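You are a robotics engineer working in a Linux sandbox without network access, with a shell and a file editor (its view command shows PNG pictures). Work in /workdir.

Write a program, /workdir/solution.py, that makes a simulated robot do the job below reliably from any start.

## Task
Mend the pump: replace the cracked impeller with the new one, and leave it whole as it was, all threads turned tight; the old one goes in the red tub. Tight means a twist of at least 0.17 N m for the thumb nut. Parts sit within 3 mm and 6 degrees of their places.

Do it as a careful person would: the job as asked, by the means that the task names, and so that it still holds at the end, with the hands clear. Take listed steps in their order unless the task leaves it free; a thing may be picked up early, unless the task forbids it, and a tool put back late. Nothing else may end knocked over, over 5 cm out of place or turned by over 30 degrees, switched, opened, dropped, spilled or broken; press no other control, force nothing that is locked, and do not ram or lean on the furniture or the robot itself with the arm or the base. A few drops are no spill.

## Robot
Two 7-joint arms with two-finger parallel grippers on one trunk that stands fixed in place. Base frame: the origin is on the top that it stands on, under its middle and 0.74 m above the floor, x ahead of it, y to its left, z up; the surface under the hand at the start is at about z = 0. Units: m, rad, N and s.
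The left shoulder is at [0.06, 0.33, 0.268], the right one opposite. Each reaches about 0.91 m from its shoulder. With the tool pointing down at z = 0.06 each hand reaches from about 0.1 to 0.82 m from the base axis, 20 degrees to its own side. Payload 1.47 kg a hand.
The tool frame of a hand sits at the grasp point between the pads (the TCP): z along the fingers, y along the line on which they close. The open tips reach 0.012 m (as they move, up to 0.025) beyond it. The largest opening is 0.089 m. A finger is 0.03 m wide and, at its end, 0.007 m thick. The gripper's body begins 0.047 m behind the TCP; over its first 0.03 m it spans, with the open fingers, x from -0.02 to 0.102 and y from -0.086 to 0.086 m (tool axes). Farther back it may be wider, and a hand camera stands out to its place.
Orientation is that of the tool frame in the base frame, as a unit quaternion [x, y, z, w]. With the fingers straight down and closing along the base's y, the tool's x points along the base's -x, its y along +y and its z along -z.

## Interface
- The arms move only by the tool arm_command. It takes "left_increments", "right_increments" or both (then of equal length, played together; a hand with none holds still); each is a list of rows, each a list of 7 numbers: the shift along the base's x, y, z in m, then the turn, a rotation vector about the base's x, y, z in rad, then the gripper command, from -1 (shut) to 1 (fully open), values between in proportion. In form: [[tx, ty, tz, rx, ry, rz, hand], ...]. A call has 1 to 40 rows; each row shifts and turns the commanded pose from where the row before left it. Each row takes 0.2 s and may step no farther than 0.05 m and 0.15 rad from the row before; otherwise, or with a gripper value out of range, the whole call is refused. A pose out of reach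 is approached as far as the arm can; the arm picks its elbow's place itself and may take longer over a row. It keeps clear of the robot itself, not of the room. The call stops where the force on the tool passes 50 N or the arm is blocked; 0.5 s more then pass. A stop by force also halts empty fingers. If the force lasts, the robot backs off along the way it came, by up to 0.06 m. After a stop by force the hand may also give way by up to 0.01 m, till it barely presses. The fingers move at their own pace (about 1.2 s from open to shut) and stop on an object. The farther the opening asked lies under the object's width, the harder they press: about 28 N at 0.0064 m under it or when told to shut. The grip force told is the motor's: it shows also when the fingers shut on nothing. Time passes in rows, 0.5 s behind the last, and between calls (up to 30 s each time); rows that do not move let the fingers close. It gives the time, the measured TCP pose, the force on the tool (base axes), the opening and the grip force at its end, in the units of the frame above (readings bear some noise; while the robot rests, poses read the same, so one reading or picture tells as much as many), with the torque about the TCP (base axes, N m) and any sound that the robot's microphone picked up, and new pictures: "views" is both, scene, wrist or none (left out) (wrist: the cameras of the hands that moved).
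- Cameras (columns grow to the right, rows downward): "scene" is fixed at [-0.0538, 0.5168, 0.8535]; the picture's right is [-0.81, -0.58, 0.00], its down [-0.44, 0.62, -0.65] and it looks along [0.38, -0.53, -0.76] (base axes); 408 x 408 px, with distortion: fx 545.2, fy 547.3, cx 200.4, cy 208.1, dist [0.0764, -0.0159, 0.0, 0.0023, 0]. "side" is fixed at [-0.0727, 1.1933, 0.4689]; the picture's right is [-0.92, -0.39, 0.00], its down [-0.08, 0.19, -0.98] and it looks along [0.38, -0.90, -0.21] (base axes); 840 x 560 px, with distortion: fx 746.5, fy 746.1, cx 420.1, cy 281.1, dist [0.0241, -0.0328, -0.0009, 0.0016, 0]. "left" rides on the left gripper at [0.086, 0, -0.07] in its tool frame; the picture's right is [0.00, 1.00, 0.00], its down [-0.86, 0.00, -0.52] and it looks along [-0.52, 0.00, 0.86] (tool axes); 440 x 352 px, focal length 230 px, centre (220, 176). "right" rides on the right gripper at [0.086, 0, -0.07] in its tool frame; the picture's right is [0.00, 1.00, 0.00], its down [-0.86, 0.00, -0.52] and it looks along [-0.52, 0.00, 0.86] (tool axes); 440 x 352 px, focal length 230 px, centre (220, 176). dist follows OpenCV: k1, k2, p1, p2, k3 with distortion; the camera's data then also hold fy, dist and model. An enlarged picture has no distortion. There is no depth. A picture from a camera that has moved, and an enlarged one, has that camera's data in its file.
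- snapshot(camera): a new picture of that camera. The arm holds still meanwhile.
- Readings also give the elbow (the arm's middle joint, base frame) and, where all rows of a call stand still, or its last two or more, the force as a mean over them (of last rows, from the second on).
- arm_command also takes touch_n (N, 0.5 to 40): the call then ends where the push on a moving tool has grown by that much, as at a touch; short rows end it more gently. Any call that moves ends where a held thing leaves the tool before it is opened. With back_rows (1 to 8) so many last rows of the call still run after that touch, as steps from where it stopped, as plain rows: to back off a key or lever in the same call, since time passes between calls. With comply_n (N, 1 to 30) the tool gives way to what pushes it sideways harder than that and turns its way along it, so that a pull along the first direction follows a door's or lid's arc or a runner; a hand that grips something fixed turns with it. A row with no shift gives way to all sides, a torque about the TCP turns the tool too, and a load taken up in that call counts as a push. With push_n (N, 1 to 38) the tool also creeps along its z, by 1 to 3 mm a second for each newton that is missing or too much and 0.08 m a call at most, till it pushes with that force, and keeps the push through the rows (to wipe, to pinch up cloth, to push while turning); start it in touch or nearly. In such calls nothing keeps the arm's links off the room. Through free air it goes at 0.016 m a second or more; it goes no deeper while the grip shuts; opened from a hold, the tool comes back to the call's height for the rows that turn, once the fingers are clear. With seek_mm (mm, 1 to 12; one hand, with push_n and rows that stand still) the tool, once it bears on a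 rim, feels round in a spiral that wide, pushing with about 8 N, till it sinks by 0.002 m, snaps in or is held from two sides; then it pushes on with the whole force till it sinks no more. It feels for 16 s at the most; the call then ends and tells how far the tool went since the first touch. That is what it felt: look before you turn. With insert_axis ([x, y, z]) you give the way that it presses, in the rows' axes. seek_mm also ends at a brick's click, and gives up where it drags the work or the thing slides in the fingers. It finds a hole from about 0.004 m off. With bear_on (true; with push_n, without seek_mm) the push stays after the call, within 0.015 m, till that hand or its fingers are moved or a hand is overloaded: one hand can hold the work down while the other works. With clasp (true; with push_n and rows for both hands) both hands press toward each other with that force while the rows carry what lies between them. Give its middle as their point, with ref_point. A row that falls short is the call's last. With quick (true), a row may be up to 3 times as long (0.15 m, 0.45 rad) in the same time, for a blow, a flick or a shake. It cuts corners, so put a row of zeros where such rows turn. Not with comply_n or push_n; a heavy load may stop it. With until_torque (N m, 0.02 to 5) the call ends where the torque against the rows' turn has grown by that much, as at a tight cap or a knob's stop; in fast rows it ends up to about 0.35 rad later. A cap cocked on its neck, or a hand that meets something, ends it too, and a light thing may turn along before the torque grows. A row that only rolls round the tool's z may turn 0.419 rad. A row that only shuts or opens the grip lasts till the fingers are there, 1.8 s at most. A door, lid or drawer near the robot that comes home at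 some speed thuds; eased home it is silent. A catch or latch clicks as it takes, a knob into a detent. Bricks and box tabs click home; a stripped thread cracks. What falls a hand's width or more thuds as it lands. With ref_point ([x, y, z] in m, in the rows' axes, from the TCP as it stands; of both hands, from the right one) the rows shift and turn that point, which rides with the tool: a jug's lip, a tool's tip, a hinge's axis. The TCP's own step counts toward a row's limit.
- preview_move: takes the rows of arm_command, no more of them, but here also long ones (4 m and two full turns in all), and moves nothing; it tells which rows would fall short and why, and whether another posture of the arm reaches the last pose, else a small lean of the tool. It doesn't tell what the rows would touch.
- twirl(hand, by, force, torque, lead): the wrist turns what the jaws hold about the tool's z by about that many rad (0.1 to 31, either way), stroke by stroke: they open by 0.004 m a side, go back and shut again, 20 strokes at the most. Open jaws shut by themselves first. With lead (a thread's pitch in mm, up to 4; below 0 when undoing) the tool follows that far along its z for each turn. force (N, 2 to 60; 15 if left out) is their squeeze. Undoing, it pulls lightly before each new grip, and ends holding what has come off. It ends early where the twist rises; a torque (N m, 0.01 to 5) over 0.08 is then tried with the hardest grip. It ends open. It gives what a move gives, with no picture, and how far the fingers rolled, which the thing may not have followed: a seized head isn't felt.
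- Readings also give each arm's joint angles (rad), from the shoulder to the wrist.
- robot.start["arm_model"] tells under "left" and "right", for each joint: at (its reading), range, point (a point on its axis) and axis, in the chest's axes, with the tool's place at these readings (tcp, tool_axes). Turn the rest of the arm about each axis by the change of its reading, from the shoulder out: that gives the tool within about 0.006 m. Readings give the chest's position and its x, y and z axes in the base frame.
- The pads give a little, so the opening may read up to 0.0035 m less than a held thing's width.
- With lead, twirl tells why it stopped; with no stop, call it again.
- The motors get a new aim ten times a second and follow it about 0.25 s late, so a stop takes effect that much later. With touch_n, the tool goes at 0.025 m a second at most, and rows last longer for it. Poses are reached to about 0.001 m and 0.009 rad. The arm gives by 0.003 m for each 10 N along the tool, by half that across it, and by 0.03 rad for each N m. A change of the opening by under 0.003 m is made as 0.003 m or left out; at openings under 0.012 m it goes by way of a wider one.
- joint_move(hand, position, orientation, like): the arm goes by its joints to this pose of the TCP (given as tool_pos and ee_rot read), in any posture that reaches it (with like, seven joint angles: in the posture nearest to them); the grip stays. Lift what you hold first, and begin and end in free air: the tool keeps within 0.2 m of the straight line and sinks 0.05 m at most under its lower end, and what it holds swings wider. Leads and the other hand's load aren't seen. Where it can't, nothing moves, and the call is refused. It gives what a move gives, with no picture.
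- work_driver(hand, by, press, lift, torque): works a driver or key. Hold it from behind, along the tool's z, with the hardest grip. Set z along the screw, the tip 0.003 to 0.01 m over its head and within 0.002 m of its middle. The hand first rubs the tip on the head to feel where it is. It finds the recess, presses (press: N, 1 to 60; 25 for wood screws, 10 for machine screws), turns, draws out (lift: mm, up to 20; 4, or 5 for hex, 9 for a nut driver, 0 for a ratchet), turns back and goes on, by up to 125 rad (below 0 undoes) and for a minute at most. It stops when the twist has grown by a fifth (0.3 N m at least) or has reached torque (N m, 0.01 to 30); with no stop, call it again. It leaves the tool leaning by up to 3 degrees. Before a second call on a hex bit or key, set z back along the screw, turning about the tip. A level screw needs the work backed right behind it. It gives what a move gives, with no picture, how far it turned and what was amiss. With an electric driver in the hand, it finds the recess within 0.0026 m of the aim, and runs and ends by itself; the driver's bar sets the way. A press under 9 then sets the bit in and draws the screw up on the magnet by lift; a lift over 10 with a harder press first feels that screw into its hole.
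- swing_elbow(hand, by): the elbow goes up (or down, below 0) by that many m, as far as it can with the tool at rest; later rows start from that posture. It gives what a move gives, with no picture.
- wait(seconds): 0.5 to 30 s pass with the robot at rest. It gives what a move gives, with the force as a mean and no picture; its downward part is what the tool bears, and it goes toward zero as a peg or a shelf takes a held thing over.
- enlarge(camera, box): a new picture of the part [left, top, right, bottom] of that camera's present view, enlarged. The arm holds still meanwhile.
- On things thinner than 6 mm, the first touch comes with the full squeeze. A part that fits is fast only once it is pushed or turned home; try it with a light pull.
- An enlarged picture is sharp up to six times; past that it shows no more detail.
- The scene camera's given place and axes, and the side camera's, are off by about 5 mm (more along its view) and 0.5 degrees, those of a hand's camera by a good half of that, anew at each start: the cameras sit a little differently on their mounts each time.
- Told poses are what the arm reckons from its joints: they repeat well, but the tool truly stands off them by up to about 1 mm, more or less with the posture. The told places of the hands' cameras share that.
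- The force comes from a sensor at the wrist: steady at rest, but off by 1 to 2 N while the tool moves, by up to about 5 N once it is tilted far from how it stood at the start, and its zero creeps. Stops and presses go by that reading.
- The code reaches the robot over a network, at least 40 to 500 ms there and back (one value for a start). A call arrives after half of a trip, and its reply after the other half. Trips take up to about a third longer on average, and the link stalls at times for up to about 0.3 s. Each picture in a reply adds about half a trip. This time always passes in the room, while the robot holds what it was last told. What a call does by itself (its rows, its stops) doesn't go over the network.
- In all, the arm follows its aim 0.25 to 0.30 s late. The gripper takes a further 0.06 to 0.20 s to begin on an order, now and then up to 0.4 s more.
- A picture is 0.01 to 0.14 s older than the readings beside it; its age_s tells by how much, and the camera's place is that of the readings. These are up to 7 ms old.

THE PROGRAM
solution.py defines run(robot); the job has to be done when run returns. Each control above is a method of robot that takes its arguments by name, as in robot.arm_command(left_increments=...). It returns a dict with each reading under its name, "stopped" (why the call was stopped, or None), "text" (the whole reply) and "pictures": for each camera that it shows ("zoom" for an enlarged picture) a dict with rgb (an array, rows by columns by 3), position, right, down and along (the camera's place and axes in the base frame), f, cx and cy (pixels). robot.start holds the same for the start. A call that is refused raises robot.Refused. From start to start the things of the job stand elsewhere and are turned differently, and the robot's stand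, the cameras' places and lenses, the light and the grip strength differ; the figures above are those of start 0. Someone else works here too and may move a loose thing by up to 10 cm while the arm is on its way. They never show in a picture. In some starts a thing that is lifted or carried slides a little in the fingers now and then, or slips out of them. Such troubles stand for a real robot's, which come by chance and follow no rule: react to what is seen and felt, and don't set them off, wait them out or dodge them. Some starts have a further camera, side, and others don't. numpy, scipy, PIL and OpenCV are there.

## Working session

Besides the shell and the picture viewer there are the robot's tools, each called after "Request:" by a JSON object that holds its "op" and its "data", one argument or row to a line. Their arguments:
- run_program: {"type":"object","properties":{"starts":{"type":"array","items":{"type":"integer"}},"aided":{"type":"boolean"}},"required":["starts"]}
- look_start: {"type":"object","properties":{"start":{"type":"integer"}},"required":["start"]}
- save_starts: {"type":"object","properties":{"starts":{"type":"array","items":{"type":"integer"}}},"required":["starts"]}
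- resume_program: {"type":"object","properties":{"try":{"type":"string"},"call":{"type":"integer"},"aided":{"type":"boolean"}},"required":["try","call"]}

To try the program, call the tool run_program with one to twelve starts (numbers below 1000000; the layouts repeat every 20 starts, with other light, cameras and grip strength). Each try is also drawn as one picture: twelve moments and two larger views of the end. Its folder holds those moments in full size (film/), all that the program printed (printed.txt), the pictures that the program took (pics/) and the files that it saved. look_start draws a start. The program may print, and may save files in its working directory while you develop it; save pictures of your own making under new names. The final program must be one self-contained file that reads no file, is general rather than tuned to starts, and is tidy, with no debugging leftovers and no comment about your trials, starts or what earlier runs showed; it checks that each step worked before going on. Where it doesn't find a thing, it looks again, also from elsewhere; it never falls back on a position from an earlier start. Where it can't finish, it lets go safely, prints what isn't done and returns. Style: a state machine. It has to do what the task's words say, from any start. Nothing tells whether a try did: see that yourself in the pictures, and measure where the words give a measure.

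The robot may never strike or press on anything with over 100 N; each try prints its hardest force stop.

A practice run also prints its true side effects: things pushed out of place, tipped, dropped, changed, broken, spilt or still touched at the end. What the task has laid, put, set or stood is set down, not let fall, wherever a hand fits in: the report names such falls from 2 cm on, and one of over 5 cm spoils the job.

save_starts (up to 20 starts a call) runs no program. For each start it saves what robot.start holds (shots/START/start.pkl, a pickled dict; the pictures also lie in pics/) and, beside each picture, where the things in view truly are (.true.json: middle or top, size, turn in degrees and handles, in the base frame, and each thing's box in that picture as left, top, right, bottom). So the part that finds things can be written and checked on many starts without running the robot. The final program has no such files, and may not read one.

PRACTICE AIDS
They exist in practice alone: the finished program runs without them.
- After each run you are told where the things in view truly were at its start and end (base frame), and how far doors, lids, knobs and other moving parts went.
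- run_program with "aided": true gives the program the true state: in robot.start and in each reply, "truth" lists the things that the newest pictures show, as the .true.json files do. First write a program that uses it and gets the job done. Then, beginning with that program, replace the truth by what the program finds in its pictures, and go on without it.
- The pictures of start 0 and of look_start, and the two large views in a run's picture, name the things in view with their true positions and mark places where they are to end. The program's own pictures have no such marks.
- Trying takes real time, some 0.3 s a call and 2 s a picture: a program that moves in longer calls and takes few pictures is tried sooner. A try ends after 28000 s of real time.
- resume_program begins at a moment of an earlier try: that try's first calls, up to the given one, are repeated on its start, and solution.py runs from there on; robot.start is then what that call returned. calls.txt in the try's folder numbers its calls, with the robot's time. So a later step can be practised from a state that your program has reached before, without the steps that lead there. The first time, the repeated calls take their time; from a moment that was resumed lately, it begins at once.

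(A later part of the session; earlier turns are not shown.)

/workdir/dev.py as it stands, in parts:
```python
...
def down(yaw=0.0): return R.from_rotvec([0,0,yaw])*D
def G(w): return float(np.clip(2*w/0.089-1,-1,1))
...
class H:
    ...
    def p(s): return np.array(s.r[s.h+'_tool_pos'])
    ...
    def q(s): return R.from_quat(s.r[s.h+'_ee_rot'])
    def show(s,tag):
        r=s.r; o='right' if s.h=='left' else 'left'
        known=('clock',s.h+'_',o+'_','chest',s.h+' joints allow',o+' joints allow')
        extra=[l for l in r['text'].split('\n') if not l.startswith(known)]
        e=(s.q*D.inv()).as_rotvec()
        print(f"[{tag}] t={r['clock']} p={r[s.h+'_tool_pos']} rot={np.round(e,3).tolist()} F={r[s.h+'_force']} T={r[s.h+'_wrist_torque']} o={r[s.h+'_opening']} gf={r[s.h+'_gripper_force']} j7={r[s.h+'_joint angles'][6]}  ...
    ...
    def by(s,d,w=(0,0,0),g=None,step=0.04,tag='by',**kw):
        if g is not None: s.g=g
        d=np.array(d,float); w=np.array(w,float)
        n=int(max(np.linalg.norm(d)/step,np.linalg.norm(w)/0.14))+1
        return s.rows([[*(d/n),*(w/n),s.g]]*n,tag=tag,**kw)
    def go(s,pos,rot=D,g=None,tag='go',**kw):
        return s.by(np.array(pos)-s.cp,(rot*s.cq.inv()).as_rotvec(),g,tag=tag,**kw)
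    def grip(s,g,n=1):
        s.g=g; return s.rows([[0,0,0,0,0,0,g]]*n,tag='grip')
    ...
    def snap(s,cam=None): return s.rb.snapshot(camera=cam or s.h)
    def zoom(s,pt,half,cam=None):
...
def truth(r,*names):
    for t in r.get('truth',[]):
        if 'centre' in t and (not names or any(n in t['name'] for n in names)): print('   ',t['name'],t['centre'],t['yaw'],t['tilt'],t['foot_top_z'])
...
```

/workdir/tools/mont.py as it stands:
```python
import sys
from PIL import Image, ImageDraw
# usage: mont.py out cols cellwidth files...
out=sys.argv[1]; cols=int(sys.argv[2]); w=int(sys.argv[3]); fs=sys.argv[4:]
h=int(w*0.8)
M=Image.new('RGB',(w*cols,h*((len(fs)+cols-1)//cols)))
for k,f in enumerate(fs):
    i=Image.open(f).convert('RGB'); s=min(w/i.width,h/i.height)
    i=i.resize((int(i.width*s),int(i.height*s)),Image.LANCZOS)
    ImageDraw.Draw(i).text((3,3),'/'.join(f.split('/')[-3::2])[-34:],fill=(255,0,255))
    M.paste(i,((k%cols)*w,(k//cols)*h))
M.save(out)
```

```bash
cd /workdir; cat > solution.py <<'E'
import sys,pickle; sys.path.insert(0,'/workdir')
from dev import *
def run(robot):
    data=[]
    L=H(robot,'left'); Rr=H(robot,'right'); L.verbose=Rr.verbose=False
    def keep(tag,h,r):
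        pic=list(r['pictures'].values())[0]
        data.append(dict(tag=tag,hand=h.h,pic=pic,p=h.p,q=h.q.as_quat(),o=h.r[h.h+'_opening'],truth=r.get('truth')))
        pickle.dump(data,open('data.pkl','wb'))
        return r
    if L.p[1]<0.17:
        L.go([0.21,0.17,0.40]); Rr.go([0.21,-0.17,0.40])
    else:
        Rr.go([0.21,-0.17,0.40]); L.go([0.21,0.17,0.40])
    L.show('L'); Rr.show('R')
    T={}
    for h in (L,Rr):
        r=keep('survey',h,h.snap())
        for t in r['truth']:
            if 'centre' in t: T[t['name']]=t
        keep('finger',h,robot.enlarge(camera=h.h,box=[80,190,360,300]))
    px,py=T['inlet plate']['centre'][:2] if 'inlet plate' in T else np.array(T['pump cover']['centre'][:2])-[0.013,0]
    L.go([0.3,0.5,0.35]); h=Rr
    h.go([px,py,0.3])
    for yaw in (0,-1.57,-3.1):
        h.go([px,py,0.19],down(yaw)); h.show('pump')
        keep('pump',h,h.zoom([px,py,0.119],0.06))
    h.go([px,py,0.22],down(-1.57)); h.go([px,py,0.22])
    c=np.array(T['new impeller']['centre'][:2])
    for k in range(6):
        h.go([*c,0.2],g=G(0.04))
        h.go([*c,0.09]); r=keep('imp',h,h.zoom([*c,0.02],0.05))
        t=[t for t in r['truth'] if t['name']=='new impeller']
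        if not t: t=[t for t in h.snap()['truth'] if t['name']=='new impeller']
        if not t or t[0]['tilt']>5: print('lost',t); break
        if np.linalg.norm(t[0]['centre'][:2]-c)>0.002: print('moved',t[0]['centre'],c)
        c=np.array(t[0]['centre'][:2])
        h.go([*c,0.09]); h.go([*c,0.046]); h.grip(-1); 
        ok=True
        for tgt in ([*c,0.2],[px,py,0.2],[*c,0.2],[*c,0.06]):
            h.go(tgt)
            if h.r['stopped'] or h.r['right_opening']<0.005: h.show('STOP'); ok=False; break
        r=keep('held',h,h.zoom(h.p+[0,0,-0.022],0.035))
        for t in r['truth']:
            if t['name']=='new impeller': print(k,'in hand',np.round((np.array(t['centre'])-h.p)*1e3,1),t['yaw'],t['tilt'],h.r['right_opening'],h.r['right_gripper_force'],h.r['clock'])
        if not ok:
            h.go([*h.cp[:2],0.3],g=1); r=keep('dropped',h,h.snap()); truth(r,'new')
            t=[t for t in r['truth'] if t['name']=='new impeller']
            if not t or t[0]['tilt']>5: break
            c=np.array(t[0]['centre'][:2]); continue
        h.by([0,0,-0.025],step=0.003,touch_n=3); h.grip(G(0.04)); h.by([0,0,0.04])
E
```

```text
(no output)
```

Request:
{"op": "run_program", "data": {
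  "starts": [0,1,2,3,4,5,6,7,8,9,10,11],
  "aided": true
}}

```text
start 0: the program ran to its end; ended at 134 s after 100 calls; force stops 0; side effects: none; picture: runs/011_start0/film.png
truly, at the start (base frame, m): new impeller middle [0.412, 0.152, 0.018], turned -110.0 degrees; inlet plate middle [0.274, 0.15, 0.097], turned -90.0 degrees; pump cover middle [0.287, 0.15, 0.116], turned -90.0 degrees; thumb nut middle [0.326, 0.15, 0.11], turned -90.0 degrees; thumb nut middle [0.248, 0.195, 0.11], turned -90.0 degrees; thumb nut middle [0.248, 0.105, 0.11], turned -90.0 degrees; red tub top [0.382, -0.046, 0.004], turned 92.0 degrees; red tub middle [0.382, -0.046, 0.018], turned 92.0 degrees; leaflet middle [0.603, 0.16, 0.133], turned -90.0 degrees
truly, at the end (base frame, m): new impeller middle [0.422, 0.155, 0.018], turned -112.0 degrees; inlet plate middle [0.274, 0.15, 0.097], turned -90.0 degrees; pump cover middle [0.287, 0.15, 0.116], turned -90.0 degrees; thumb nut middle [0.326, 0.15, 0.11], turned -90.0 degrees; thumb nut middle [0.248, 0.195, 0.11], turned -90.0 degrees; thumb nut middle [0.248, 0.105, 0.11], turned -90.0 degrees; red tub top [0.382, -0.046, 0.004], turned 92.0 degrees; leaflet middle [0.603, 0.16, 0.133], turned -90.0 degrees; red tub middle [0.382, -0.046, 0.018], turned 92.0 degrees
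[L] t=4.2 p=[0.2097, 0.1703, 0.3995] rot=[0.0, -0.002, 0.0] F=[0.2, 0.0, 0.1] T=[-0.01, 0.03, 0.0] o=0.0888 gf=0.2 j7=-2.133 st= 
[R] t=2.2 p=[0.2096, -0.1704, 0.3997] rot=[0.002, -0.002, -0.002] F=[-0.3, 0.3, 0.2] T=[-0.04, -0.03, 0.01] o=0.0888 gf=0.1 j7=-2.334 st= 
[pump] t=14.0 p=[0.2738, 0.1505, 0.1899] rot=[0.0, 0.0, -0.002] F=[-0.4, 0.0, 0.1] T=[0.01, -0.06, 0.0] o=0.0888 gf=0.1 j7=-1.932 st= 
[pump] t=17.4 p=[0.2734, 0.1508, 0.1901] rot=[-0.004, 0.002, -1.569] F=[-0.2, 0.1, 0.1] T=[-0.03, -0.03, 0.0] o=0.0888 gf=0.1 j7=-0.387 st= 
[pump] t=20.6 p=[0.274, 0.1507, 0.1904] rot=[-0.003, -0.003, -3.102] F=[-0.2, 0.1, 0.1] T=[-0.04, -0.04, 0.0] o=0.0888 gf=0.0 j7=1.124 st= 
0 in hand [  2.3  -0.2 -35.1] -112.0 1 0.0148 28.1 39.9
moved [0.415, 0.153, 0.018] [0.412 0.152]
1 in hand [  0.   -0.3 -32.6] -112.0 1 0.0148 27.5 57.3
2 in hand [  2.    0.4 -33.6] -113.0 1 0.0148 27.7 74.6
moved [0.416, 0.154, 0.018] [0.414 0.153]
3 in hand [  1.3   0.7 -29.1] -113.0 1 0.0148 27.6 92.2
moved [0.419, 0.155, 0.018] [0.416 0.154]
4 in hand [  0.8  -0.3 -34.9] -112.0 1 0.0148 28.4 109.5
5 in hand [  1.2   0.7 -33.3] -112.0 1 0.0148 28.1 129.1

start 1: the program ran to its end; ended at 116 s after 92 calls; force stops 1, the hardest at 73 N; side effects: none; picture: runs/011_start1/film.png
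truly, at the start (base frame, m): new impeller middle [0.327, 0.104, 0.018], turned -119.0 degrees; inlet plate middle [0.224, 0.2, 0.097], turned -90.0 degrees; pump cover middle [0.237, 0.2, 0.116], turned -90.0 degrees; thumb nut middle [0.276, 0.2, 0.11], turned -90.0 degrees; thumb nut middle [0.198, 0.245, 0.11], turned -90.0 degrees; thumb nut middle [0.198, 0.155, 0.11], turned -90.0 degrees; red tub top [0.194, -0.056, 0.004], turned -170.0 degrees; leaflet middle [0.497, 0.212, 0.133], turned -96.0 degrees; red tub middle [0.194, -0.056, 0.018], turned -170.0 degrees
truly, at the end (base frame, m): new impeller middle [0.328, 0.103, 0.018], turned -116.0 degrees; inlet plate middle [0.224, 0.2, 0.097], turned -90.0 degrees; pump cover middle [0.237, 0.2, 0.116], turned -90.0 degrees; thumb nut middle [0.276, 0.2, 0.11], turned -90.0 degrees; thumb nut middle [0.198, 0.245, 0.11], turned -90.0 degrees; thumb nut middle [0.198, 0.155, 0.11], turned -89.0 degrees; cracked impeller middle [0.224, 0.2, 0.088], turned -90.0 degrees; red tub top [0.194, -0.056, 0.004], turned -170.0 degrees; leaflet middle [0.497, 0.212, 0.133], turned -96.0 degrees; red tub middle [0.194, -0.056, 0.018], turned -170.0 degrees
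[L] t=5.1 p=[0.2105, 0.1712, 0.4006] rot=[0.0, 0.002, 0.0] F=[0.0, 0.0, 0.3] T=[0.0, 0.0, 0.01] o=0.0889 gf=0.1 j7=2.77 st= 
[R] t=2.0 p=[0.2098, -0.1703, 0.4001] rot=[0.006, -0.006, 0.0] F=[0.1, -0.3, 0.7] T=[0.04, 0.03, 0.0] o=0.0889 gf=0.1 j7=-1.611 st= 
[pump] t=12.7 p=[0.2236, 0.1836, 0.3031] rot=[0.0, 0.0, 0.002] F=[-0.3, 0.2, 0.1] T=[-0.03, -0.05, 0.0] o=0.0889 gf=0.1 j7=-2.114 st= right hand out of reach, approached as far as the arm can: row 1 (row 1: the arm would meet the other arm; short by 0.035 m and 0.0 rad)
[pump] t=13.7 p=[0.2236, 0.1837, 0.3033] rot=[0.0, 0.0, 0.002] F=[-0.4, 0.1, 0.0] T=[-0.02, -0.06, -0.01] o=0.0889 gf=0.1 j7=-2.114 st= right hand out of reach, approached as far as the arm can: row 1 (row 1: the arm would meet the other arm; short by 0.0 m and 0.122 rad)
[pump] t=14.8 p=[0.2236, 0.1836, 0.3032] rot=[0.0, 0.0, 0.002] F=[-0.2, 0.2, 0.0] T=[-0.03, -0.02, 0.0] o=0.0889 gf=0.0 j7=-2.114 st= right hand out of reach, approached as far as the arm can: row 1 (row 1: the arm would meet the other arm; short by 0.0 m and 0.14 rad)
[STOP] t=29.2 p=[0.233, 0.175, 0.3291] rot=[0.002, 0.007, 1.892] F=[-0.1, 0.3, -0.2] T=[-0.05, -0.01, -0.01] o=0.0 gf=21.3 j7=-3.063 st= 
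0 in hand [  94.   -71.  -311.1] -119.0 0 0.0 21.3 29.2
    new impeller [0.327, 0.104, 0.018] -119.0 0 [0.0, 0.036]
[STOP] t=38.4 p=[0.2453, 0.1605, 0.1491] rot=[0.029, 0.022, 1.551] F=[0.1, 0.0, 0.5] T=[-0.02, 0.01, -0.02] o=0.0 gf=22.8 j7=-2.698 st= stops so far: 1, the hardest at 73 N | stopped in row 3 (right hand): the held thing left the tool; the commanded pose is now the measured one
1 in hand [  81.7  -56.5 -131.1] -119.0 0 0.0 22.8 38.4
    new impeller [0.327, 0.104, 0.018] -119.0 0 [0.0, 0.036]
2 in hand [ -0.3  -0.7 -28.4] -119.0 0 0.0151 27.9 55.7
3 in hand [ -0.3   0.  -26.7] -117.0 0 0.0151 27.6 74.2
4 in hand [  1.7   0.2 -26.1] -117.0 0 0.0151 27.8 94.2
5 in hand [ -0.2  -0.9 -27.7] -116.0 0 0.0151 27.9 111.3

start 2: the program ran to its end; ended at 145 s after 100 calls; force stops 0; side effects: none; picture: runs/011_start2/film.png
truly, at the start (base frame, m): new impeller middle [0.17, -0.065, 0.018], turned 0.0 degrees; inlet plate middle [0.274, 0.1, 0.097], turned -90.0 degrees; pump cover middle [0.287, 0.1, 0.116], turned -90.0 degrees; thumb nut middle [0.326, 0.1, 0.11], turned -90.0 degrees; thumb nut middle [0.248, 0.145, 0.11], turned -90.0 degrees; thumb nut middle [0.248, 0.055, 0.11], turned -90.0 degrees; cracked impeller middle [0.274, 0.1, 0.088], turned -90.0 degrees; red tub top [0.415, -0.242, 0.004], turned -77.0 degrees; red tub middle [0.415, -0.242, 0.018], turned -77.0 degrees; leaflet middle [0.595, 0.183, 0.133], turned -96.0 degrees
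truly, at the end (base frame, m): new impeller middle [0.171, -0.067, 0.018], turned 11.0 degrees; inlet plate middle [0.274, 0.1, 0.097], turned -90.0 degrees; pump cover middle [0.287, 0.1, 0.116], turned -90.0 degrees; thumb nut middle [0.326, 0.1, 0.11], turned -90.0 degrees; thumb nut middle [0.248, 0.145, 0.11], turned -90.0 degrees; thumb nut middle [0.248, 0.055, 0.11], turned -90.0 degrees; red tub top [0.415, -0.242, 0.004], turned -77.0 degrees; red tub middle [0.415, -0.242, 0.018], turned -77.0 degrees
[L] t=3.5 p=[0.2095, 0.1702, 0.3995] rot=[-0.002, -0.002, 0.0] F=[0.6, 0.1, 0.4] T=[0.0, 0.09, -0.01] o=0.0889 gf=0.1 j7=-2.157 st= 
[R] t=1.8 p=[0.2095, -0.1709, 0.3998] rot=[0.002, -0.004, 0.002] F=[0.0, -0.1, 0.1] T=[0.02, 0.01, 0.0] o=0.0889 gf=0.0 j7=-2.197 st= 
[pump] t=12.4 p=[0.2742, 0.1, 0.1902] rot=[0.0, 0.0, 0.002] F=[-0.1, -0.1, 0.0] T=[0.01, -0.02, 0.0] o=0.0889 gf=0.0 j7=-2.032 st= 
[pump] t=16.0 p=[0.2741, 0.0998, 0.1896] rot=[-0.002, -0.002, -1.571] F=[0.0, 0.0, 0.0] T=[-0.01, 0.01, 0.0] o=0.0889 gf=0.1 j7=-0.463 st= 
[pump] t=19.4 p=[0.2738, 0.1, 0.19] rot=[-0.003, 0.0, -3.108] F=[0.1, -0.1, 0.1] T=[0.01, 0.02, 0.0] o=0.0889 gf=0.0 j7=1.073 st= 
0 in hand [  0.6   0.1 -28. ] 6.0 0 0.0158 28.3 40.6
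1 in hand [  0.    0.2 -27.6] 7.0 0 0.0158 28.0 60.0
2 in hand [  0.3  -1.3 -28. ] 9.0 0 0.0155 28.3 80.2
3 in hand [  0.1  -0.3 -28.1] 9.0 0 0.0155 27.9 100.4
4 in hand [ -0.5  -1.  -27.8] 10.0 0 0.0155 27.8 120.0
5 in hand [ -0.5  -0.2 -27.6] 10.0 0 0.0155 27.7 139.9

start 3: the program ran to its end; ended at 137 s after 100 calls; force stops 0; side effects: none; picture: runs/011_start3/film.png
truly, at the start (base frame, m): new impeller middle [0.241, -0.086, 0.018], turned -134.0 degrees; inlet plate middle [0.274, 0.05, 0.097], turned -90.0 degrees; pump cover middle [0.287, 0.05, 0.116], turned -90.0 degrees; thumb nut middle [0.326, 0.05, 0.11], turned -90.0 degrees; thumb nut middle [0.248, 0.095, 0.11], turned -90.0 degrees; thumb nut middle [0.248, 0.005, 0.11], turned -90.0 degrees; cracked impeller middle [0.274, 0.05, 0.088], turned -90.0 degrees; red tub top [0.334, -0.331, 0.004], turned -92.0 degrees; leaflet middle [0.533, 0.062, 0.133], turned -75.0 degrees; red tub middle [0.334, -0.331, 0.018], turned -92.0 degrees
truly, at the end (base frame, m): new impeller middle [0.244, -0.087, 0.018], turned -134.0 degrees; inlet plate middle [0.274, 0.05, 0.097], turned -90.0 degrees; pump cover middle [0.287, 0.05, 0.116], turned -90.0 degrees; thumb nut middle [0.326, 0.05, 0.11], turned -90.0 degrees; thumb nut middle [0.248, 0.095, 0.11], turned -90.0 degrees; thumb nut middle [0.248, 0.005, 0.11], turned -90.0 degrees; red tub top [0.334, -0.331, 0.004], turned -92.0 degrees; red tub middle [0.334, -0.331, 0.018], turned -92.0 degrees; leaflet middle [0.533, 0.062, 0.133], turned -75.0 degrees
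[L] t=1.9 p=[0.2096, 0.1706, 0.3992] rot=[-0.002, -0.004, 0.0] F=[0.0, 0.0, -0.2] T=[0.0, 0.0, 0.0] o=0.0888 gf=0.0 j7=-2.402 st= 
[R] t=3.7 p=[0.2092, -0.1705, 0.4004] rot=[0.0, -0.002, 0.002] F=[-0.1, -0.2, -0.2] T=[0.03, -0.02, 0.0] o=0.0888 gf=0.1 j7=-2.059 st= 
[pump] t=10.3 p=[0.2737, 0.0495, 0.1893] rot=[0.0, 0.002, 0.0] F=[-0.3, 0.1, -0.4] T=[-0.02, -0.03, 0.0] o=0.0888 gf=0.1 j7=-2.068 st= 
[pump] t=13.6 p=[0.2731, 0.0499, 0.1899] rot=[0.0, 0.002, -1.569] F=[-0.3, -0.3, 0.1] T=[0.04, -0.05, 0.0] o=0.0888 gf=0.1 j7=-0.504 st= 
[pump] t=16.7 p=[0.2732, 0.0499, 0.1896] rot=[-0.003, 0.003, -3.1] F=[0.0, 0.1, -0.1] T=[-0.02, 0.0, 0.0] o=0.0888 gf=0.1 j7=1.019 st= 
0 in hand [  0.1  -0.6 -26.8] -134.0 0 0.0158 27.9 36.8
1 in hand [  0.1  -0.3 -27.7] -134.0 0 0.0158 28.0 55.1
2 in hand [  0.3  -0.3 -27.6] -134.0 0 0.0158 27.9 74.4
3 in hand [  0.2   0.  -27.6] -134.0 0 0.0158 28.3 93.2
4 in hand [ -0.6  -0.8 -27.5] -134.0 0 0.0158 27.8 112.7
5 in hand [  0.8  -0.5 -27.9] -134.0 0 0.0158 27.9 131.9

start 4: the program ran to its end; ended at 132 s after 100 calls; force stops 0; side effects: none; picture: runs/011_start4/film.png
truly, at the start (base frame, m): new impeller middle [0.285, -0.082, 0.018], turned -108.0 degrees; inlet plate middle [0.174, 0.05, 0.097], turned -90.0 degrees; pump cover middle [0.187, 0.05, 0.116], turned -90.0 degrees; thumb nut middle [0.226, 0.05, 0.11], turned -90.0 degrees; thumb nut middle [0.148, 0.095, 0.11], turned -90.0 degrees; thumb nut middle [0.148, 0.005, 0.11], turned -90.0 degrees; red tub top [0.159, -0.164, 0.004], turned -98.0 degrees; leaflet middle [0.462, 0.122, 0.133], turned -80.0 degrees; red tub middle [0.159, -0.164, 0.018], turned -98.0 degrees
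truly, at the end (base frame, m): new impeller middle [0.287, -0.082, 0.018], turned -111.0 degrees; inlet plate middle [0.174, 0.05, 0.097], turned -90.0 degrees; pump cover middle [0.187, 0.05, 0.116], turned -90.0 degrees; thumb nut middle [0.226, 0.05, 0.11], turned -90.0 degrees; thumb nut middle [0.148, 0.095, 0.11], turned -90.0 degrees; thumb nut middle [0.148, 0.005, 0.11], turned -90.0 degrees; cracked impeller middle [0.174, 0.05, 0.088], turned -90.0 degrees; red tub top [0.159, -0.164, 0.004], turned -98.0 degrees; red tub middle [0.159, -0.164, 0.018], turned -98.0 degrees; leaflet middle [0.462, 0.122, 0.133], turned -80.0 degrees
[L] t=1.5 p=[0.2096, 0.1702, 0.4003] rot=[0.0, -0.004, 0.002] F=[0.1, 0.2, -0.5] T=[-0.03, 0.02, 0.0] o=0.0887 gf=0.3 j7=-2.175 st= 
[R] t=3.3 p=[0.21, -0.1705, 0.3995] rot=[0.0, -0.002, 0.0] F=[0.0, -0.2, 0.0] T=[0.04, 0.01, 0.0] o=0.0887 gf=0.1 j7=-2.208 st= 
[pump] t=9.8 p=[0.1745, 0.0496, 0.1897] rot=[0.0, 0.0, 0.0] F=[-0.1, 0.0, 0.2] T=[0.0, -0.02, 0.01] o=0.0887 gf=0.1 j7=-1.899 st= 
[pump] t=13.0 p=[0.1744, 0.0494, 0.1894] rot=[0.0, 0.0, -1.576] F=[-0.1, 0.0, -0.2] T=[0.0, -0.03, 0.01] o=0.0887 gf=0.1 j7=-0.358 st= 
[pump] t=16.0 p=[0.1744, 0.0492, 0.1895] rot=[-0.003, 0.003, -3.108] F=[0.0, 0.0, -0.1] T=[0.0, 0.02, -0.01] o=0.0887 gf=0.0 j7=1.143 st= 
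0 in hand [ -0.9  -0.5 -27.3] -109.0 0 0.0151 27.9 34.7
1 in hand [  0.5  -0.1 -28. ] -110.0 0 0.0151 27.7 53.5
2 in hand [  0.1   0.3 -27.8] -110.0 0 0.0151 28.0 72.0
3 in hand [  1.1   0.4 -27.1] -110.0 0 0.0148 27.5 90.6
4 in hand [  0.6  -0.3 -27.9] -111.0 0 0.0148 27.3 109.3
5 in hand [  0.8   0.4 -27.8] -111.0 0 0.0148 27.7 127.5

start 5: the program ran to its end; ended at 122 s after 100 calls; force stops 0; side effects: none; picture: runs/011_start5/film.png
truly, at the start (base frame, m): new impeller middle [0.409, 0.093, 0.018], turned -85.0 degrees; inlet plate middle [0.324, 0.2, 0.097], turned -90.0 degrees; pump cover middle [0.337, 0.2, 0.116], turned -90.0 degrees; thumb nut middle [0.376, 0.2, 0.11], turned -90.0 degrees; thumb nut middle [0.298, 0.245, 0.11], turned -90.0 degrees; thumb nut middle [0.298, 0.155, 0.11], turned -90.0 degrees; red tub top [0.169, 0.034, 0.004], turned 23.0 degrees; red tub middle [0.169, 0.034, 0.018], turned 23.0 degrees; leaflet middle [0.588, 0.199, 0.133], turned -89.0 degrees
truly, at the end (base frame, m): new impeller middle [0.41, 0.093, 0.018], turned -84.0 degrees; inlet plate middle [0.324, 0.2, 0.097], turned -90.0 degrees; pump cover middle [0.337, 0.2, 0.116], turned -90.0 degrees; thumb nut middle [0.376, 0.2, 0.11], turned -90.0 degrees; thumb nut middle [0.298, 0.245, 0.11], turned -90.0 degrees; thumb nut middle [0.298, 0.155, 0.11], turned -90.0 degrees; red tub top [0.169, 0.034, 0.004], turned 23.0 degrees; leaflet middle [0.588, 0.199, 0.133], turned -89.0 degrees; red tub middle [0.169, 0.034, 0.018], turned 23.0 degrees
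[L] t=5.4 p=[0.2101, 0.1703, 0.4004] rot=[0.002, 0.0, -0.002] F=[0.3, 0.1, -0.1] T=[-0.02, 0.04, 0.01] o=0.0889 gf=0.0 j7=2.765 st= 
[R] t=2.0 p=[0.2101, -0.1708, 0.3996] rot=[0.0, -0.002, 0.002] F=[0.0, -0.1, -0.1] T=[0.02, 0.01, 0.0] o=0.0889 gf=0.1 j7=-2.157 st= 
[pump] t=12.3 p=[0.324, 0.1996, 0.1906] rot=[0.0, 0.0, 0.002] F=[0.3, 0.0, 0.2] T=[0.0, 0.04, -0.01] o=0.0889 gf=0.1 j7=-2.059 st= 
[pump] t=15.4 p=[0.3243, 0.1994, 0.1902] rot=[0.0, 0.002, -1.574] F=[0.0, -0.2, -0.2] T=[0.03, 0.0, -0.01] o=0.0889 gf=0.0 j7=-0.557 st= 
[pump] t=18.5 p=[0.3236, 0.1999, 0.1901] rot=[0.003, 0.0, -3.102] F=[0.5, -0.2, 0.0] T=[0.02, 0.09, -0.01] o=0.0889 gf=0.0 j7=0.885 st= 
0 in hand [  0.3  -0.5 -28.4] -85.0 0 0.0161 27.7 36.5
1 in hand [ -0.4  -0.5 -27.8] -85.0 0 0.0161 28.0 52.5
2 in hand [ -0.2   0.2 -27.6] -85.0 0 0.0161 27.8 68.8
3 in hand [  0.1   0.1 -27.8] -85.0 0 0.0161 28.2 84.8
4 in hand [ -1.1   0.  -28.2] -84.0 0 0.0161 28.0 100.9
5 in hand [ -0.7   0.1 -28.4] -84.0 0 0.0161 27.9 117.3

start 6: the program ran to its end; ended at 130 s after 100 calls; force stops 0; side effects: none; picture: runs/011_start6/film.png
truly, at the start (base frame, m): new impeller middle [0.102, 0.071, 0.018], turned -144.0 degrees; inlet plate middle [0.274, 0.05, 0.097], turned -90.0 degrees; pump cover middle [0.287, 0.05, 0.116], turned -90.0 degrees; thumb nut middle [0.326, 0.05, 0.11], turned -90.0 degrees; thumb nut middle [0.248, 0.095, 0.11], turned -90.0 degrees; thumb nut middle [0.248, 0.005, 0.11], turned -90.0 degrees; cracked impeller middle [0.274, 0.05, 0.088], turned -90.0 degrees; red tub top [0.297, -0.133, 0.004], turned -152.0 degrees; leaflet middle [0.586, -0.055, 0.133], turned -81.0 degrees; red tub middle [0.297, -0.133, 0.018], turned -152.0 degrees
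truly, at the end (base frame, m): new impeller middle [0.103, 0.071, 0.018], turned -147.0 degrees; inlet plate middle [0.274, 0.05, 0.097], turned -90.0 degrees; pump cover middle [0.287, 0.05, 0.116], turned -90.0 degrees; thumb nut middle [0.326, 0.05, 0.11], turned -90.0 degrees; thumb nut middle [0.248, 0.095, 0.11], turned -90.0 degrees; thumb nut middle [0.248, 0.005, 0.11], turned -90.0 degrees; red tub top [0.297, -0.133, 0.004], turned -152.0 degrees; red tub middle [0.297, -0.133, 0.018], turned -152.0 degrees
[L] t=3.3 p=[0.2095, 0.1705, 0.3999] rot=[0.0, -0.006, 0.0] F=[0.2, 0.3, 0.1] T=[-0.04, 0.03, 0.0] o=0.0888 gf=0.1 j7=-2.162 st= 
[R] t=1.8 p=[0.2101, -0.1701, 0.3994] rot=[0.002, -0.004, -0.002] F=[0.3, -0.2, -0.1] T=[0.03, 0.04, 0.0] o=0.0888 gf=0.1 j7=-2.309 st= 
[pump] t=10.1 p=[0.2735, 0.0496, 0.1892] rot=[0.0, 0.0, -0.002] F=[0.5, 0.2, 0.3] T=[-0.03, 0.08, 0.0] o=0.0888 gf=0.1 j7=-2.093 st= 
[pump] t=13.4 p=[0.2736, 0.05, 0.1895] rot=[0.0, 0.0, -1.572] F=[-0.1, -0.2, 0.2] T=[0.03, -0.02, 0.0] o=0.0888 gf=0.0 j7=-0.527 st= 
[pump] t=16.5 p=[0.2739, 0.0498, 0.1895] rot=[0.0, 0.003, -3.106] F=[0.0, -0.1, -0.2] T=[0.02, 0.0, 0.0] o=0.0888 gf=0.0 j7=0.998 st= 
0 in hand [ -0.1  -0.4 -26.4] -144.0 0 0.0156 27.8 35.9
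1 in hand [ -1.1  -0.2 -27.9] -145.0 0 0.0156 27.8 52.9
2 in hand [  1.4  -0.2 -27. ] -145.0 0 0.0156 28.1 71.7
3 in hand [  0.6  -0.7 -27.3] -146.0 0 0.0156 27.7 89.9
4 in hand [  1.    0.3 -27.4] -146.0 0 0.0156 27.9 107.4
5 in hand [ -0.5   0.4 -28.2] -147.0 0 0.0156 27.1 124.8

start 7: the program ran to its end; ended at 147 s after 100 calls; force stops 0; side effects: none; picture: runs/011_start7/film.png
truly, at the start (base frame, m): new impeller middle [0.159, 0.051, 0.018], turned 48.0 degrees; inlet plate middle [0.274, 0.15, 0.097], turned -90.0 degrees; pump cover middle [0.287, 0.15, 0.116], turned -90.0 degrees; thumb nut middle [0.326, 0.15, 0.11], turned -90.0 degrees; thumb nut middle [0.248, 0.195, 0.11], turned -90.0 degrees; thumb nut middle [0.248, 0.105, 0.11], turned -90.0 degrees; cracked impeller middle [0.274, 0.15, 0.088], turned -90.0 degrees; red tub top [0.307, -0.221, 0.004], turned -74.0 degrees; leaflet middle [0.556, 0.05, 0.133], turned -78.0 degrees; red tub middle [0.307, -0.221, 0.018], turned -74.0 degrees
truly, at the end (base frame, m): new impeller middle [0.158, 0.053, 0.018], turned 48.0 degrees; inlet plate middle [0.274, 0.15, 0.097], turned -90.0 degrees; pump cover middle [0.287, 0.15, 0.116], turned -90.0 degrees; thumb nut middle [0.326, 0.15, 0.11], turned -90.0 degrees; thumb nut middle [0.248, 0.195, 0.11], turned -90.0 degrees; thumb nut middle [0.248, 0.105, 0.11], turned -90.0 degrees; red tub top [0.307, -0.221, 0.004], turned -74.0 degrees; red tub middle [0.307, -0.221, 0.018], turned -74.0 degrees; leaflet middle [0.556, 0.05, 0.133], turned -78.0 degrees
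[L] t=4.2 p=[0.2095, 0.1692, 0.4] rot=[0.002, -0.002, 0.0] F=[0.5, 0.1, 0.0] T=[-0.01, 0.09, -0.01] o=0.0888 gf=0.0 j7=-2.122 st= 
[R] t=2.7 p=[0.2097, -0.1701, 0.3995] rot=[0.0, -0.002, -0.002] F=[0.4, 0.1, 0.1] T=[-0.01, 0.06, 0.0] o=0.0888 gf=0.0 j7=-2.562 st= 
[pump] t=12.3 p=[0.2735, 0.15, 0.19] rot=[-0.002, 0.0, -0.002] F=[0.2, -0.3, 0.2] T=[0.04, 0.03, -0.01] o=0.0888 gf=0.0 j7=-1.831 st= 
[pump] t=15.9 p=[0.2739, 0.1502, 0.1902] rot=[-0.004, 0.002, -1.576] F=[0.0, -0.1, 0.2] T=[0.02, 0.01, 0.01] o=0.0888 gf=0.2 j7=-0.311 st= 
[pump] t=19.2 p=[0.2736, 0.1503, 0.1904] rot=[-0.003, 0.006, -3.1] F=[-0.1, -0.2, 0.3] T=[0.02, 0.0, 0.0] o=0.0888 gf=0.1 j7=1.176 st= 
0 in hand [ -0.2   0.2 -27. ] 48.0 0 0.016 28.4 41.1
1 in hand [ -0.5   0.4 -29.2] 48.0 0 0.016 28.3 60.2
2 in hand [ -0.1   0.  -28. ] 48.0 0 0.016 28.2 80.8
3 in hand [  0.6  -0.1 -28.3] 48.0 0 0.016 28.1 101.6
4 in hand [ -0.4   0.7 -27.2] 48.0 0 0.016 27.3 120.9
5 in hand [ -0.6   0.4 -27.4] 48.0 0 0.016 27.9 141.6

start 8: the program ran to its end; ended at 133 s after 100 calls; force stops 0; side effects: none; picture: runs/011_start8/film.png
truly, at the start (base frame, m): new impeller middle [0.407, 0.16, 0.018], turned 168.0 degrees; inlet plate middle [0.274, 0.15, 0.097], turned -90.0 degrees; pump cover middle [0.287, 0.15, 0.116], turned -90.0 degrees; thumb nut middle [0.326, 0.15, 0.11], turned -90.0 degrees; thumb nut middle [0.248, 0.195, 0.11], turned -90.0 degrees; thumb nut middle [0.248, 0.105, 0.11], turned -90.0 degrees; cracked impeller middle [0.274, 0.15, 0.088], turned -90.0 degrees; red tub top [0.291, -0.026, 0.004], turned -11.0 degrees; red tub middle [0.291, -0.026, 0.018], turned -11.0 degrees; leaflet middle [0.565, 0.091, 0.133], turned -88.0 degrees
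truly, at the end (base frame, m): new impeller middle [0.418, 0.159, 0.018], turned 158.0 degrees; inlet plate middle [0.274, 0.15, 0.097], turned -90.0 degrees; pump cover middle [0.287, 0.15, 0.116], turned -90.0 degrees; thumb nut middle [0.326, 0.15, 0.11], turned -90.0 degrees; thumb nut middle [0.248, 0.195, 0.11], turned -90.0 degrees; thumb nut middle [0.248, 0.105, 0.11], turned -90.0 degrees; red tub top [0.291, -0.026, 0.004], turned -11.0 degrees; leaflet middle [0.565, 0.091, 0.133], turned -88.0 degrees; red tub middle [0.291, -0.026, 0.018], turned -11.0 degrees
[L] t=4.8 p=[0.2096, 0.1697, 0.3993] rot=[0.0, -0.002, 0.0] F=[0.0, 0.0, 0.0] T=[0.0, 0.0, 0.0] o=0.0888 gf=0.0 j7=2.77 st= 
[R] t=2.1 p=[0.2102, -0.17, 0.3995] rot=[0.002, -0.002, 0.0] F=[0.0, 0.0, 0.2] T=[-0.01, 0.0, 0.0] o=0.0888 gf=0.0 j7=-2.313 st= 
[pump] t=14.1 p=[0.2742, 0.1502, 0.1902] rot=[0.0, 0.0, 0.0] F=[0.1, 0.1, 0.1] T=[-0.01, 0.02, 0.0] o=0.0888 gf=0.0 j7=-1.943 st= 
[pump] t=17.5 p=[0.2741, 0.151, 0.1892] rot=[0.0, 0.002, -1.571] F=[-0.1, 0.0, 0.0] T=[-0.01, -0.01, 0.0] o=0.0888 gf=0.0 j7=-0.394 st= 
[pump] t=20.7 p=[0.2744, 0.1507, 0.1894] rot=[-0.003, 0.003, -3.106] F=[0.1, 0.1, -0.1] T=[0.0, 0.01, -0.01] o=0.0888 gf=0.1 j7=1.108 st= 
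0 in hand [  2.6  -0.7 -33. ] 166.0 1 0.0157 27.8 40.3
1 in hand [  1.6  -0.5 -33.9] 162.0 1 0.0151 28.1 57.6
moved [0.41, 0.16, 0.018] [0.408 0.161]
2 in hand [  0.9  -0.1 -34.2] 159.0 2 0.0149 28.2 75.7
moved [0.412, 0.16, 0.018] [0.41 0.16]
3 in hand [  1.6  -0.2 -34.2] 158.0 1 0.0149 27.8 93.0
4 in hand [  1.3  -0.9 -34.2] 157.0 2 0.0149 27.9 111.2
moved [0.416, 0.16, 0.018] [0.413 0.16 ]
5 in hand [  1.5  -1.1 -29.1] 158.0 0 0.0149 27.9 128.8

start 9: the program ran to its end; ended at 126 s after 100 calls; force stops 0; side effects: none; picture: runs/011_start9/film.png
truly, at the start (base frame, m): new impeller middle [0.269, -0.056, 0.018], turned -3.0 degrees; inlet plate middle [0.274, 0.15, 0.097], turned -90.0 degrees; pump cover middle [0.287, 0.15, 0.116], turned -90.0 degrees; thumb nut middle [0.326, 0.15, 0.11], turned -90.0 degrees; thumb nut middle [0.248, 0.195, 0.11], turned -90.0 degrees; thumb nut middle [0.248, 0.105, 0.11], turned -90.0 degrees; cracked impeller middle [0.274, 0.15, 0.088], turned -90.0 degrees; red tub top [0.206, -0.203, 0.004], turned -125.0 degrees; leaflet middle [0.517, 0.108, 0.133], turned -80.0 degrees; red tub middle [0.206, -0.203, 0.018], turned -125.0 degrees
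truly, at the end (base frame, m): new impeller middle [0.272, -0.056, 0.018], turned -4.0 degrees; inlet plate middle [0.274, 0.15, 0.097], turned -90.0 degrees; pump cover middle [0.287, 0.15, 0.116], turned -90.0 degrees; thumb nut middle [0.326, 0.15, 0.11], turned -90.0 degrees; thumb nut middle [0.248, 0.195, 0.11], turned -90.0 degrees; thumb nut middle [0.248, 0.105, 0.11], turned -90.0 degrees; red tub top [0.206, -0.203, 0.004], turned -125.0 degrees; red tub middle [0.206, -0.203, 0.018], turned -125.0 degrees; leaflet middle [0.517, 0.108, 0.133], turned -80.0 degrees
[L] t=3.7 p=[0.2091, 0.17, 0.3999] rot=[0.002, -0.002, 0.0] F=[-0.1, -0.1, 0.3] T=[0.02, -0.01, -0.01] o=0.089 gf=0.1 j7=-2.044 st= 
[R] t=1.8 p=[0.2095, -0.1707, 0.3993] rot=[0.002, -0.004, 0.0] F=[0.1, 0.1, -0.1] T=[0.01, 0.03, 0.0] o=0.089 gf=0.1 j7=-2.374 st= 
[pump] t=12.3 p=[0.2732, 0.15, 0.1901] rot=[0.0, 0.0, 0.0] F=[-0.2, 0.1, 0.4] T=[-0.01, -0.02, 0.01] o=0.089 gf=0.0 j7=-1.922 st= 
[pump] t=15.5 p=[0.2738, 0.1505, 0.1902] rot=[-0.002, 0.002, -1.574] F=[-0.1, 0.0, 0.0] T=[0.01, -0.02, 0.0] o=0.089 gf=0.0 j7=-0.375 st= 
[pump] t=18.3 p=[0.2736, 0.1501, 0.1902] rot=[-0.003, -0.006, -3.102] F=[-0.1, -0.1, 0.2] T=[0.02, -0.01, 0.0] o=0.089 gf=0.0 j7=1.133 st= 
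0 in hand [  0.8  -0.2 -28.1] -3.0 0 0.016 28.5 36.9
1 in hand [  0.6  -0.8 -26.8] -3.0 0 0.016 28.2 54.5
2 in hand [  1.   -0.5 -27.8] -3.0 0 0.016 28.2 71.1
3 in hand [  0.3  -0.4 -27.4] -3.0 0 0.016 27.8 87.9
4 in hand [  0.2  -0.7 -28.2] -4.0 0 0.016 27.7 104.8
5 in hand [  1.   -0.3 -28. ] -4.0 0 0.016 27.8 121.4

start 10: the program ran to its end; ended at 119 s after 96 calls; force stops 0; side effects: none; picture: runs/011_start10/film.png
truly, at the start (base frame, m): new impeller middle [0.311, -0.038, 0.018], turned -35.0 degrees; inlet plate middle [0.224, 0.1, 0.097], turned -90.0 degrees; pump cover middle [0.237, 0.1, 0.116], turned -90.0 degrees; thumb nut middle [0.276, 0.1, 0.11], turned -90.0 degrees; thumb nut middle [0.198, 0.145, 0.11], turned -90.0 degrees; thumb nut middle [0.198, 0.055, 0.11], turned -90.0 degrees; red tub top [0.316, -0.265, 0.004], turned -120.0 degrees; leaflet middle [0.492, 0.127, 0.133], turned -82.0 degrees; red tub middle [0.316, -0.265, 0.018], turned -120.0 degrees
truly, at the end (base frame, m): new impeller middle [0.347, 0.055, 0.018], turned -22.0 degrees; inlet plate middle [0.224, 0.1, 0.097], turned -90.0 degrees; pump cover middle [0.237, 0.1, 0.116], turned -90.0 degrees; thumb nut middle [0.276, 0.1, 0.11], turned -90.0 degrees; thumb nut middle [0.198, 0.145, 0.11], turned -90.0 degrees; thumb nut middle [0.198, 0.055, 0.11], turned -90.0 degrees; cracked impeller middle [0.224, 0.1, 0.088], turned -90.0 degrees; red tub top [0.316, -0.265, 0.004], turned -120.0 degrees; leaflet middle [0.492, 0.127, 0.133], turned -82.0 degrees; red tub middle [0.316, -0.265, 0.018], turned -120.0 degrees
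[L] t=1.6 p=[0.2093, 0.1703, 0.3994] rot=[0.0, -0.004, 0.002] F=[-0.2, 0.5, 0.0] T=[-0.07, -0.01, 0.01] o=0.0889 gf=0.0 j7=-2.157 st= 
[R] t=3.5 p=[0.2098, -0.1704, 0.4] rot=[0.0, -0.002, 0.0] F=[0.0, 0.1, -0.1] T=[-0.01, 0.01, 0.0] o=0.0889 gf=0.0 j7=-2.213 st= 
[pump] t=10.3 p=[0.224, 0.1002, 0.1903] rot=[0.0, 0.0, 0.002] F=[0.0, -0.1, -0.2] T=[0.03, -0.01, 0.01] o=0.0889 gf=0.0 j7=-1.934 st= 
[pump] t=13.6 p=[0.2238, 0.0999, 0.1899] rot=[-0.002, -0.002, -1.568] F=[-0.1, 0.0, 0.0] T=[0.01, -0.01, 0.01] o=0.0889 gf=0.1 j7=-0.363 st= 
[pump] t=16.6 p=[0.2234, 0.1001, 0.1896] rot=[-0.003, 0.003, -3.104] F=[0.1, 0.1, -0.1] T=[-0.02, 0.01, 0.01] o=0.0889 gf=0.1 j7=1.169 st= 
0 in hand [  0.   -0.2 -27.5] -28.0 0 0.015 28.6 35.8
1 in hand [ -0.3  -0.4 -29.1] -27.0 0 0.015 27.8 53.1
2 in hand [  0.3  -0.5 -28.3] -26.0 0 0.015 27.6 70.2
moved [0.329, 0.008, 0.018] [ 0.311 -0.037]
[STOP] t=82.8 p=[0.3287, 0.0071, 0.1993] rot=[0.002, -0.002, 0.0] F=[0.1, 0.1, -0.5] T=[-0.01, 0.01, -0.01] o=0.0 gf=21.5 j7=-2.264 st= 
3 in hand [  17.3   47.9 -181.3] -21.0 0 0.0 21.5 82.8
    new impeller [0.346, 0.055, 0.018] -21.0 0 [0.0, 0.036]
4 in hand [  0.2  -0.5 -27.9] -21.0 0 0.0147 27.8 96.6
5 in hand [ -0.1  -1.  -28.4] -22.0 0 0.0147 28.1 113.7

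start 11: the program ran to its end; ended at 119 s after 100 calls; force stops 0; side effects: none; picture: runs/011_start11/film.png
truly, at the start (base frame, m): new impeller middle [0.437, 0.076, 0.018], turned -179.0 degrees; inlet plate middle [0.324, 0.05, 0.097], turned -90.0 degrees; pump cover middle [0.337, 0.05, 0.116], turned -90.0 degrees; thumb nut middle [0.376, 0.05, 0.11], turned -90.0 degrees; thumb nut middle [0.298, 0.095, 0.11], turned -90.0 degrees; thumb nut middle [0.298, 0.005, 0.11], turned -90.0 degrees; cracked impeller middle [0.324, 0.05, 0.088], turned -90.0 degrees; red tub top [0.366, -0.183, 0.004], turned -119.0 degrees; red tub middle [0.366, -0.183, 0.018], turned -119.0 degrees
truly, at the end (base frame, m): new impeller middle [0.439, 0.077, 0.018], turned -179.0 degrees; inlet plate middle [0.324, 0.05, 0.097], turned -90.0 degrees; pump cover middle [0.337, 0.05, 0.116], turned -90.0 degrees; thumb nut middle [0.376, 0.05, 0.11], turned -90.0 degrees; thumb nut middle [0.298, 0.095, 0.11], turned -90.0 degrees; thumb nut middle [0.298, 0.005, 0.11], turned -90.0 degrees; red tub top [0.366, -0.183, 0.004], turned -119.0 degrees; leaflet middle [0.637, 0.029, 0.133], turned -90.0 degrees; red tub middle [0.366, -0.183, 0.018], turned -119.0 degrees
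[L] t=3.1 p=[0.2096, 0.1707, 0.3993] rot=[0.0, -0.002, 0.0] F=[0.3, 0.0, 0.0] T=[0.0, 0.04, 0.0] o=0.0888 gf=0.1 j7=-2.15 st= 
[R] t=1.6 p=[0.2098, -0.1707, 0.3995] rot=[0.0, -0.002, 0.0] F=[0.0, 0.0, 0.1] T=[0.0, -0.01, 0.0] o=0.0888 gf=0.2 j7=-2.147 st= 
[pump] t=9.8 p=[0.3245, 0.0496, 0.1894] rot=[-0.002, 0.0, 0.0] F=[-0.3, -0.4, -0.1] T=[0.04, -0.03, 0.01] o=0.0888 gf=0.0 j7=-2.182 st= 
[pump] t=12.9 p=[0.3245, 0.0496, 0.1893] rot=[-0.002, 0.0, -1.574] F=[0.1, -0.2, 0.1] T=[0.02, 0.02, 0.01] o=0.0888 gf=0.1 j7=-0.607 st= 
[pump] t=15.9 p=[0.3241, 0.0496, 0.1898] rot=[-0.003, 0.003, -3.104] F=[0.1, 0.0, 0.2] T=[0.0, 0.01, 0.0] o=0.0888 gf=0.1 j7=0.92 st= 
0 in hand [ -0.1  -0.1 -27.8] -179.0 0 0.016 27.7 33.0
1 in hand [ -0.7  -0.5 -29.3] -179.0 0 0.016 28.0 48.7
2 in hand [  0.1   0.5 -28.1] -179.0 0 0.016 28.1 63.9
3 in hand [  1.7   0.  -28. ] -179.0 1 0.016 27.9 80.9
4 in hand [  0.8   0.1 -28.4] -179.0 0 0.016 27.6 97.1
5 in hand [  0.9  -0.4 -27.5] -179.0 0 0.016 28.1 114.3
```

```bash
cd /workdir; python3 - <<'E'
import pickle
for s in range(20):
    d=pickle.load(open(f'shots/{s}/start.pkl','rb'))
    print(s,d['left_joint angles'],d['right_joint angles'])
E
python3 tools/mont.py /tmp/b.png 4 400 runs/011_start1/film/0[1-4]*.png
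```

```text
0 [1.115, -0.827, -0.576, 2.1, -0.421, 1.763, -2.525] [0.782, -0.108, -0.038, 1.878, -0.003, 1.372, -2.396]
1 [-0.908, -0.63, 0.318, 2.096, 0.185, 1.651, 2.508] [2.662, -0.553, -1.447, 1.655, -0.548, 1.564, -1.902]
2 [1.112, -0.541, -0.428, 2.03, -0.215, 1.609, -2.412] [1.037, -0.445, -0.379, 2.122, -0.162, 1.438, -2.429]
3 [0.642, -0.201, 0.03, 1.861, 0.005, 1.482, -2.471] [1.246, -0.848, -0.679, 2.19, -0.49, 1.662, -2.435]
4 [1.065, -0.531, -0.408, 2.128, -0.204, 1.51, -2.421] [1.019, -0.433, -0.358, 2.042, -0.147, 1.508, -2.44]
5 [-0.674, -0.291, 0.241, 1.983, 0.068, 1.442, 2.69] [1.173, -0.117, -0.213, 1.71, -0.024, 1.546, -2.182]
6 [1.08, -0.583, -0.438, 2.231, -0.239, 1.452, -2.405] [0.817, -0.262, -0.148, 1.916, -0.038, 1.482, -2.464]
7 [1.133, -0.838, -0.412, 2.093, -0.316, 1.829, -2.379] [0.361, 0.188, 0.286, 1.492, -0.054, 1.468, -2.492]
8 [-1.035, -0.442, 0.59, 2.087, 0.244, 1.433, 2.618] [0.86, -0.119, 0.075, 1.772, 0.009, 1.487, -2.206]
9 [1.258, -0.806, -0.691, 2.182, -0.48, 1.63, -2.435] [0.696, -0.22, -0.024, 1.981, -0.005, 1.381, -2.468]
10 [1.1, -0.522, -0.44, 2.182, -0.216, 1.443, -2.402] [1.009, -0.379, -0.342, 2.068, -0.126, 1.433, -2.435]
11 [1.131, -0.503, -0.429, 1.916, -0.202, 1.686, -2.416] [1.134, -0.517, -0.44, 2.005, -0.211, 1.609, -2.403]
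12 [1.089, -0.496, -0.412, 2.061, -0.194, 1.543, -2.417] [0.834, -0.244, -0.161, 1.82, -0.042, 1.564, -2.463]
13 [-0.531, -0.293, 0.112, 2.091, 0.033, 1.342, 2.712] [0.454, 0.157, 0.25, 1.417, -0.038, 1.573, -2.442]
14 [1.122, -0.878, -0.403, 2.114, -0.319, 1.848, -2.374] [0.759, -0.243, -0.091, 1.99, -0.023, 1.393, -2.466]
15 [-0.993, -0.609, 0.569, 2.072, 0.314, 1.597, 2.642] [0.681, -0.024, 0.08, 1.532, 0.002, 1.634, -2.381]
16 [1.152, -0.744, -0.44, 2.082, -0.298, 1.747, -2.375] [0.721, -0.311, 0.093, 1.927, 0.028, 1.525, -2.335]
17 [1.447, -0.712, -0.819, 2.133, -0.499, 1.546, -2.36] [1.016, -0.375, -0.346, 2.039, -0.124, 1.457, -2.435]
18 [1.494, -0.789, -0.738, 1.948, -0.513, 1.799, -2.346] [0.808, -0.267, -0.143, 1.958, -0.038, 1.445, -2.468]
19 [0.977, -0.754, -0.52, 2.105, -0.351, 1.712, -2.613] [0.742, -0.229, -0.07, 1.92, -0.016, 1.449, -2.466]
```

View /tmp/b.png

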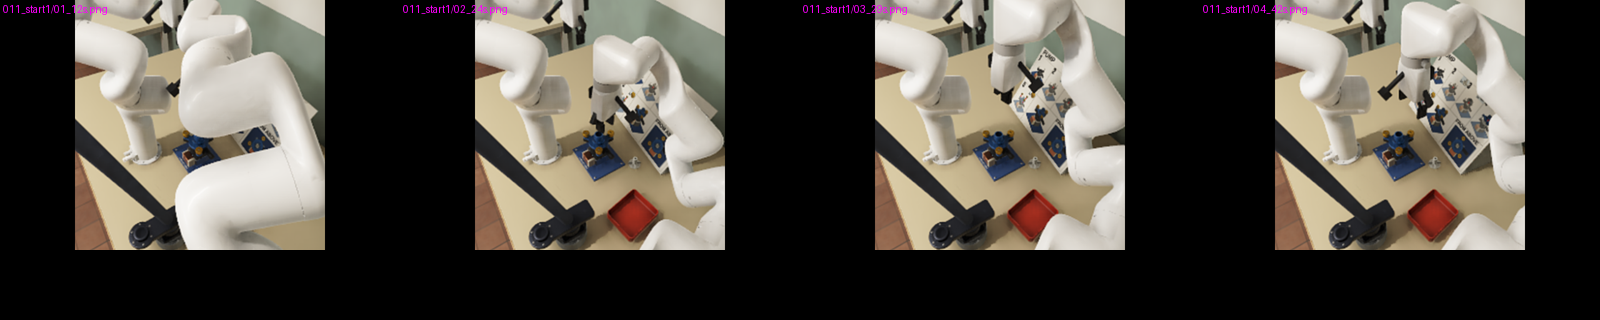

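```bash
cd /workdir; python3 - <<'E'
import pickle, numpy as np
from PIL import Image
M=Image.new('RGB',(440*4,352*3))
k=0
for s in (1,4,6,8,10,11):
    d=pickle.load(open(f'runs/011_start{s}/data.pkl','rb'))
    for e in reversed([e for e in d if e['tag']=='survey']):
        M.paste(Image.fromarray(e['pic']['rgb']),((k%4)*440,(k//4)*352)); k+=1
M.save('/tmp/b.png')
E
```

```text
(no output)
```

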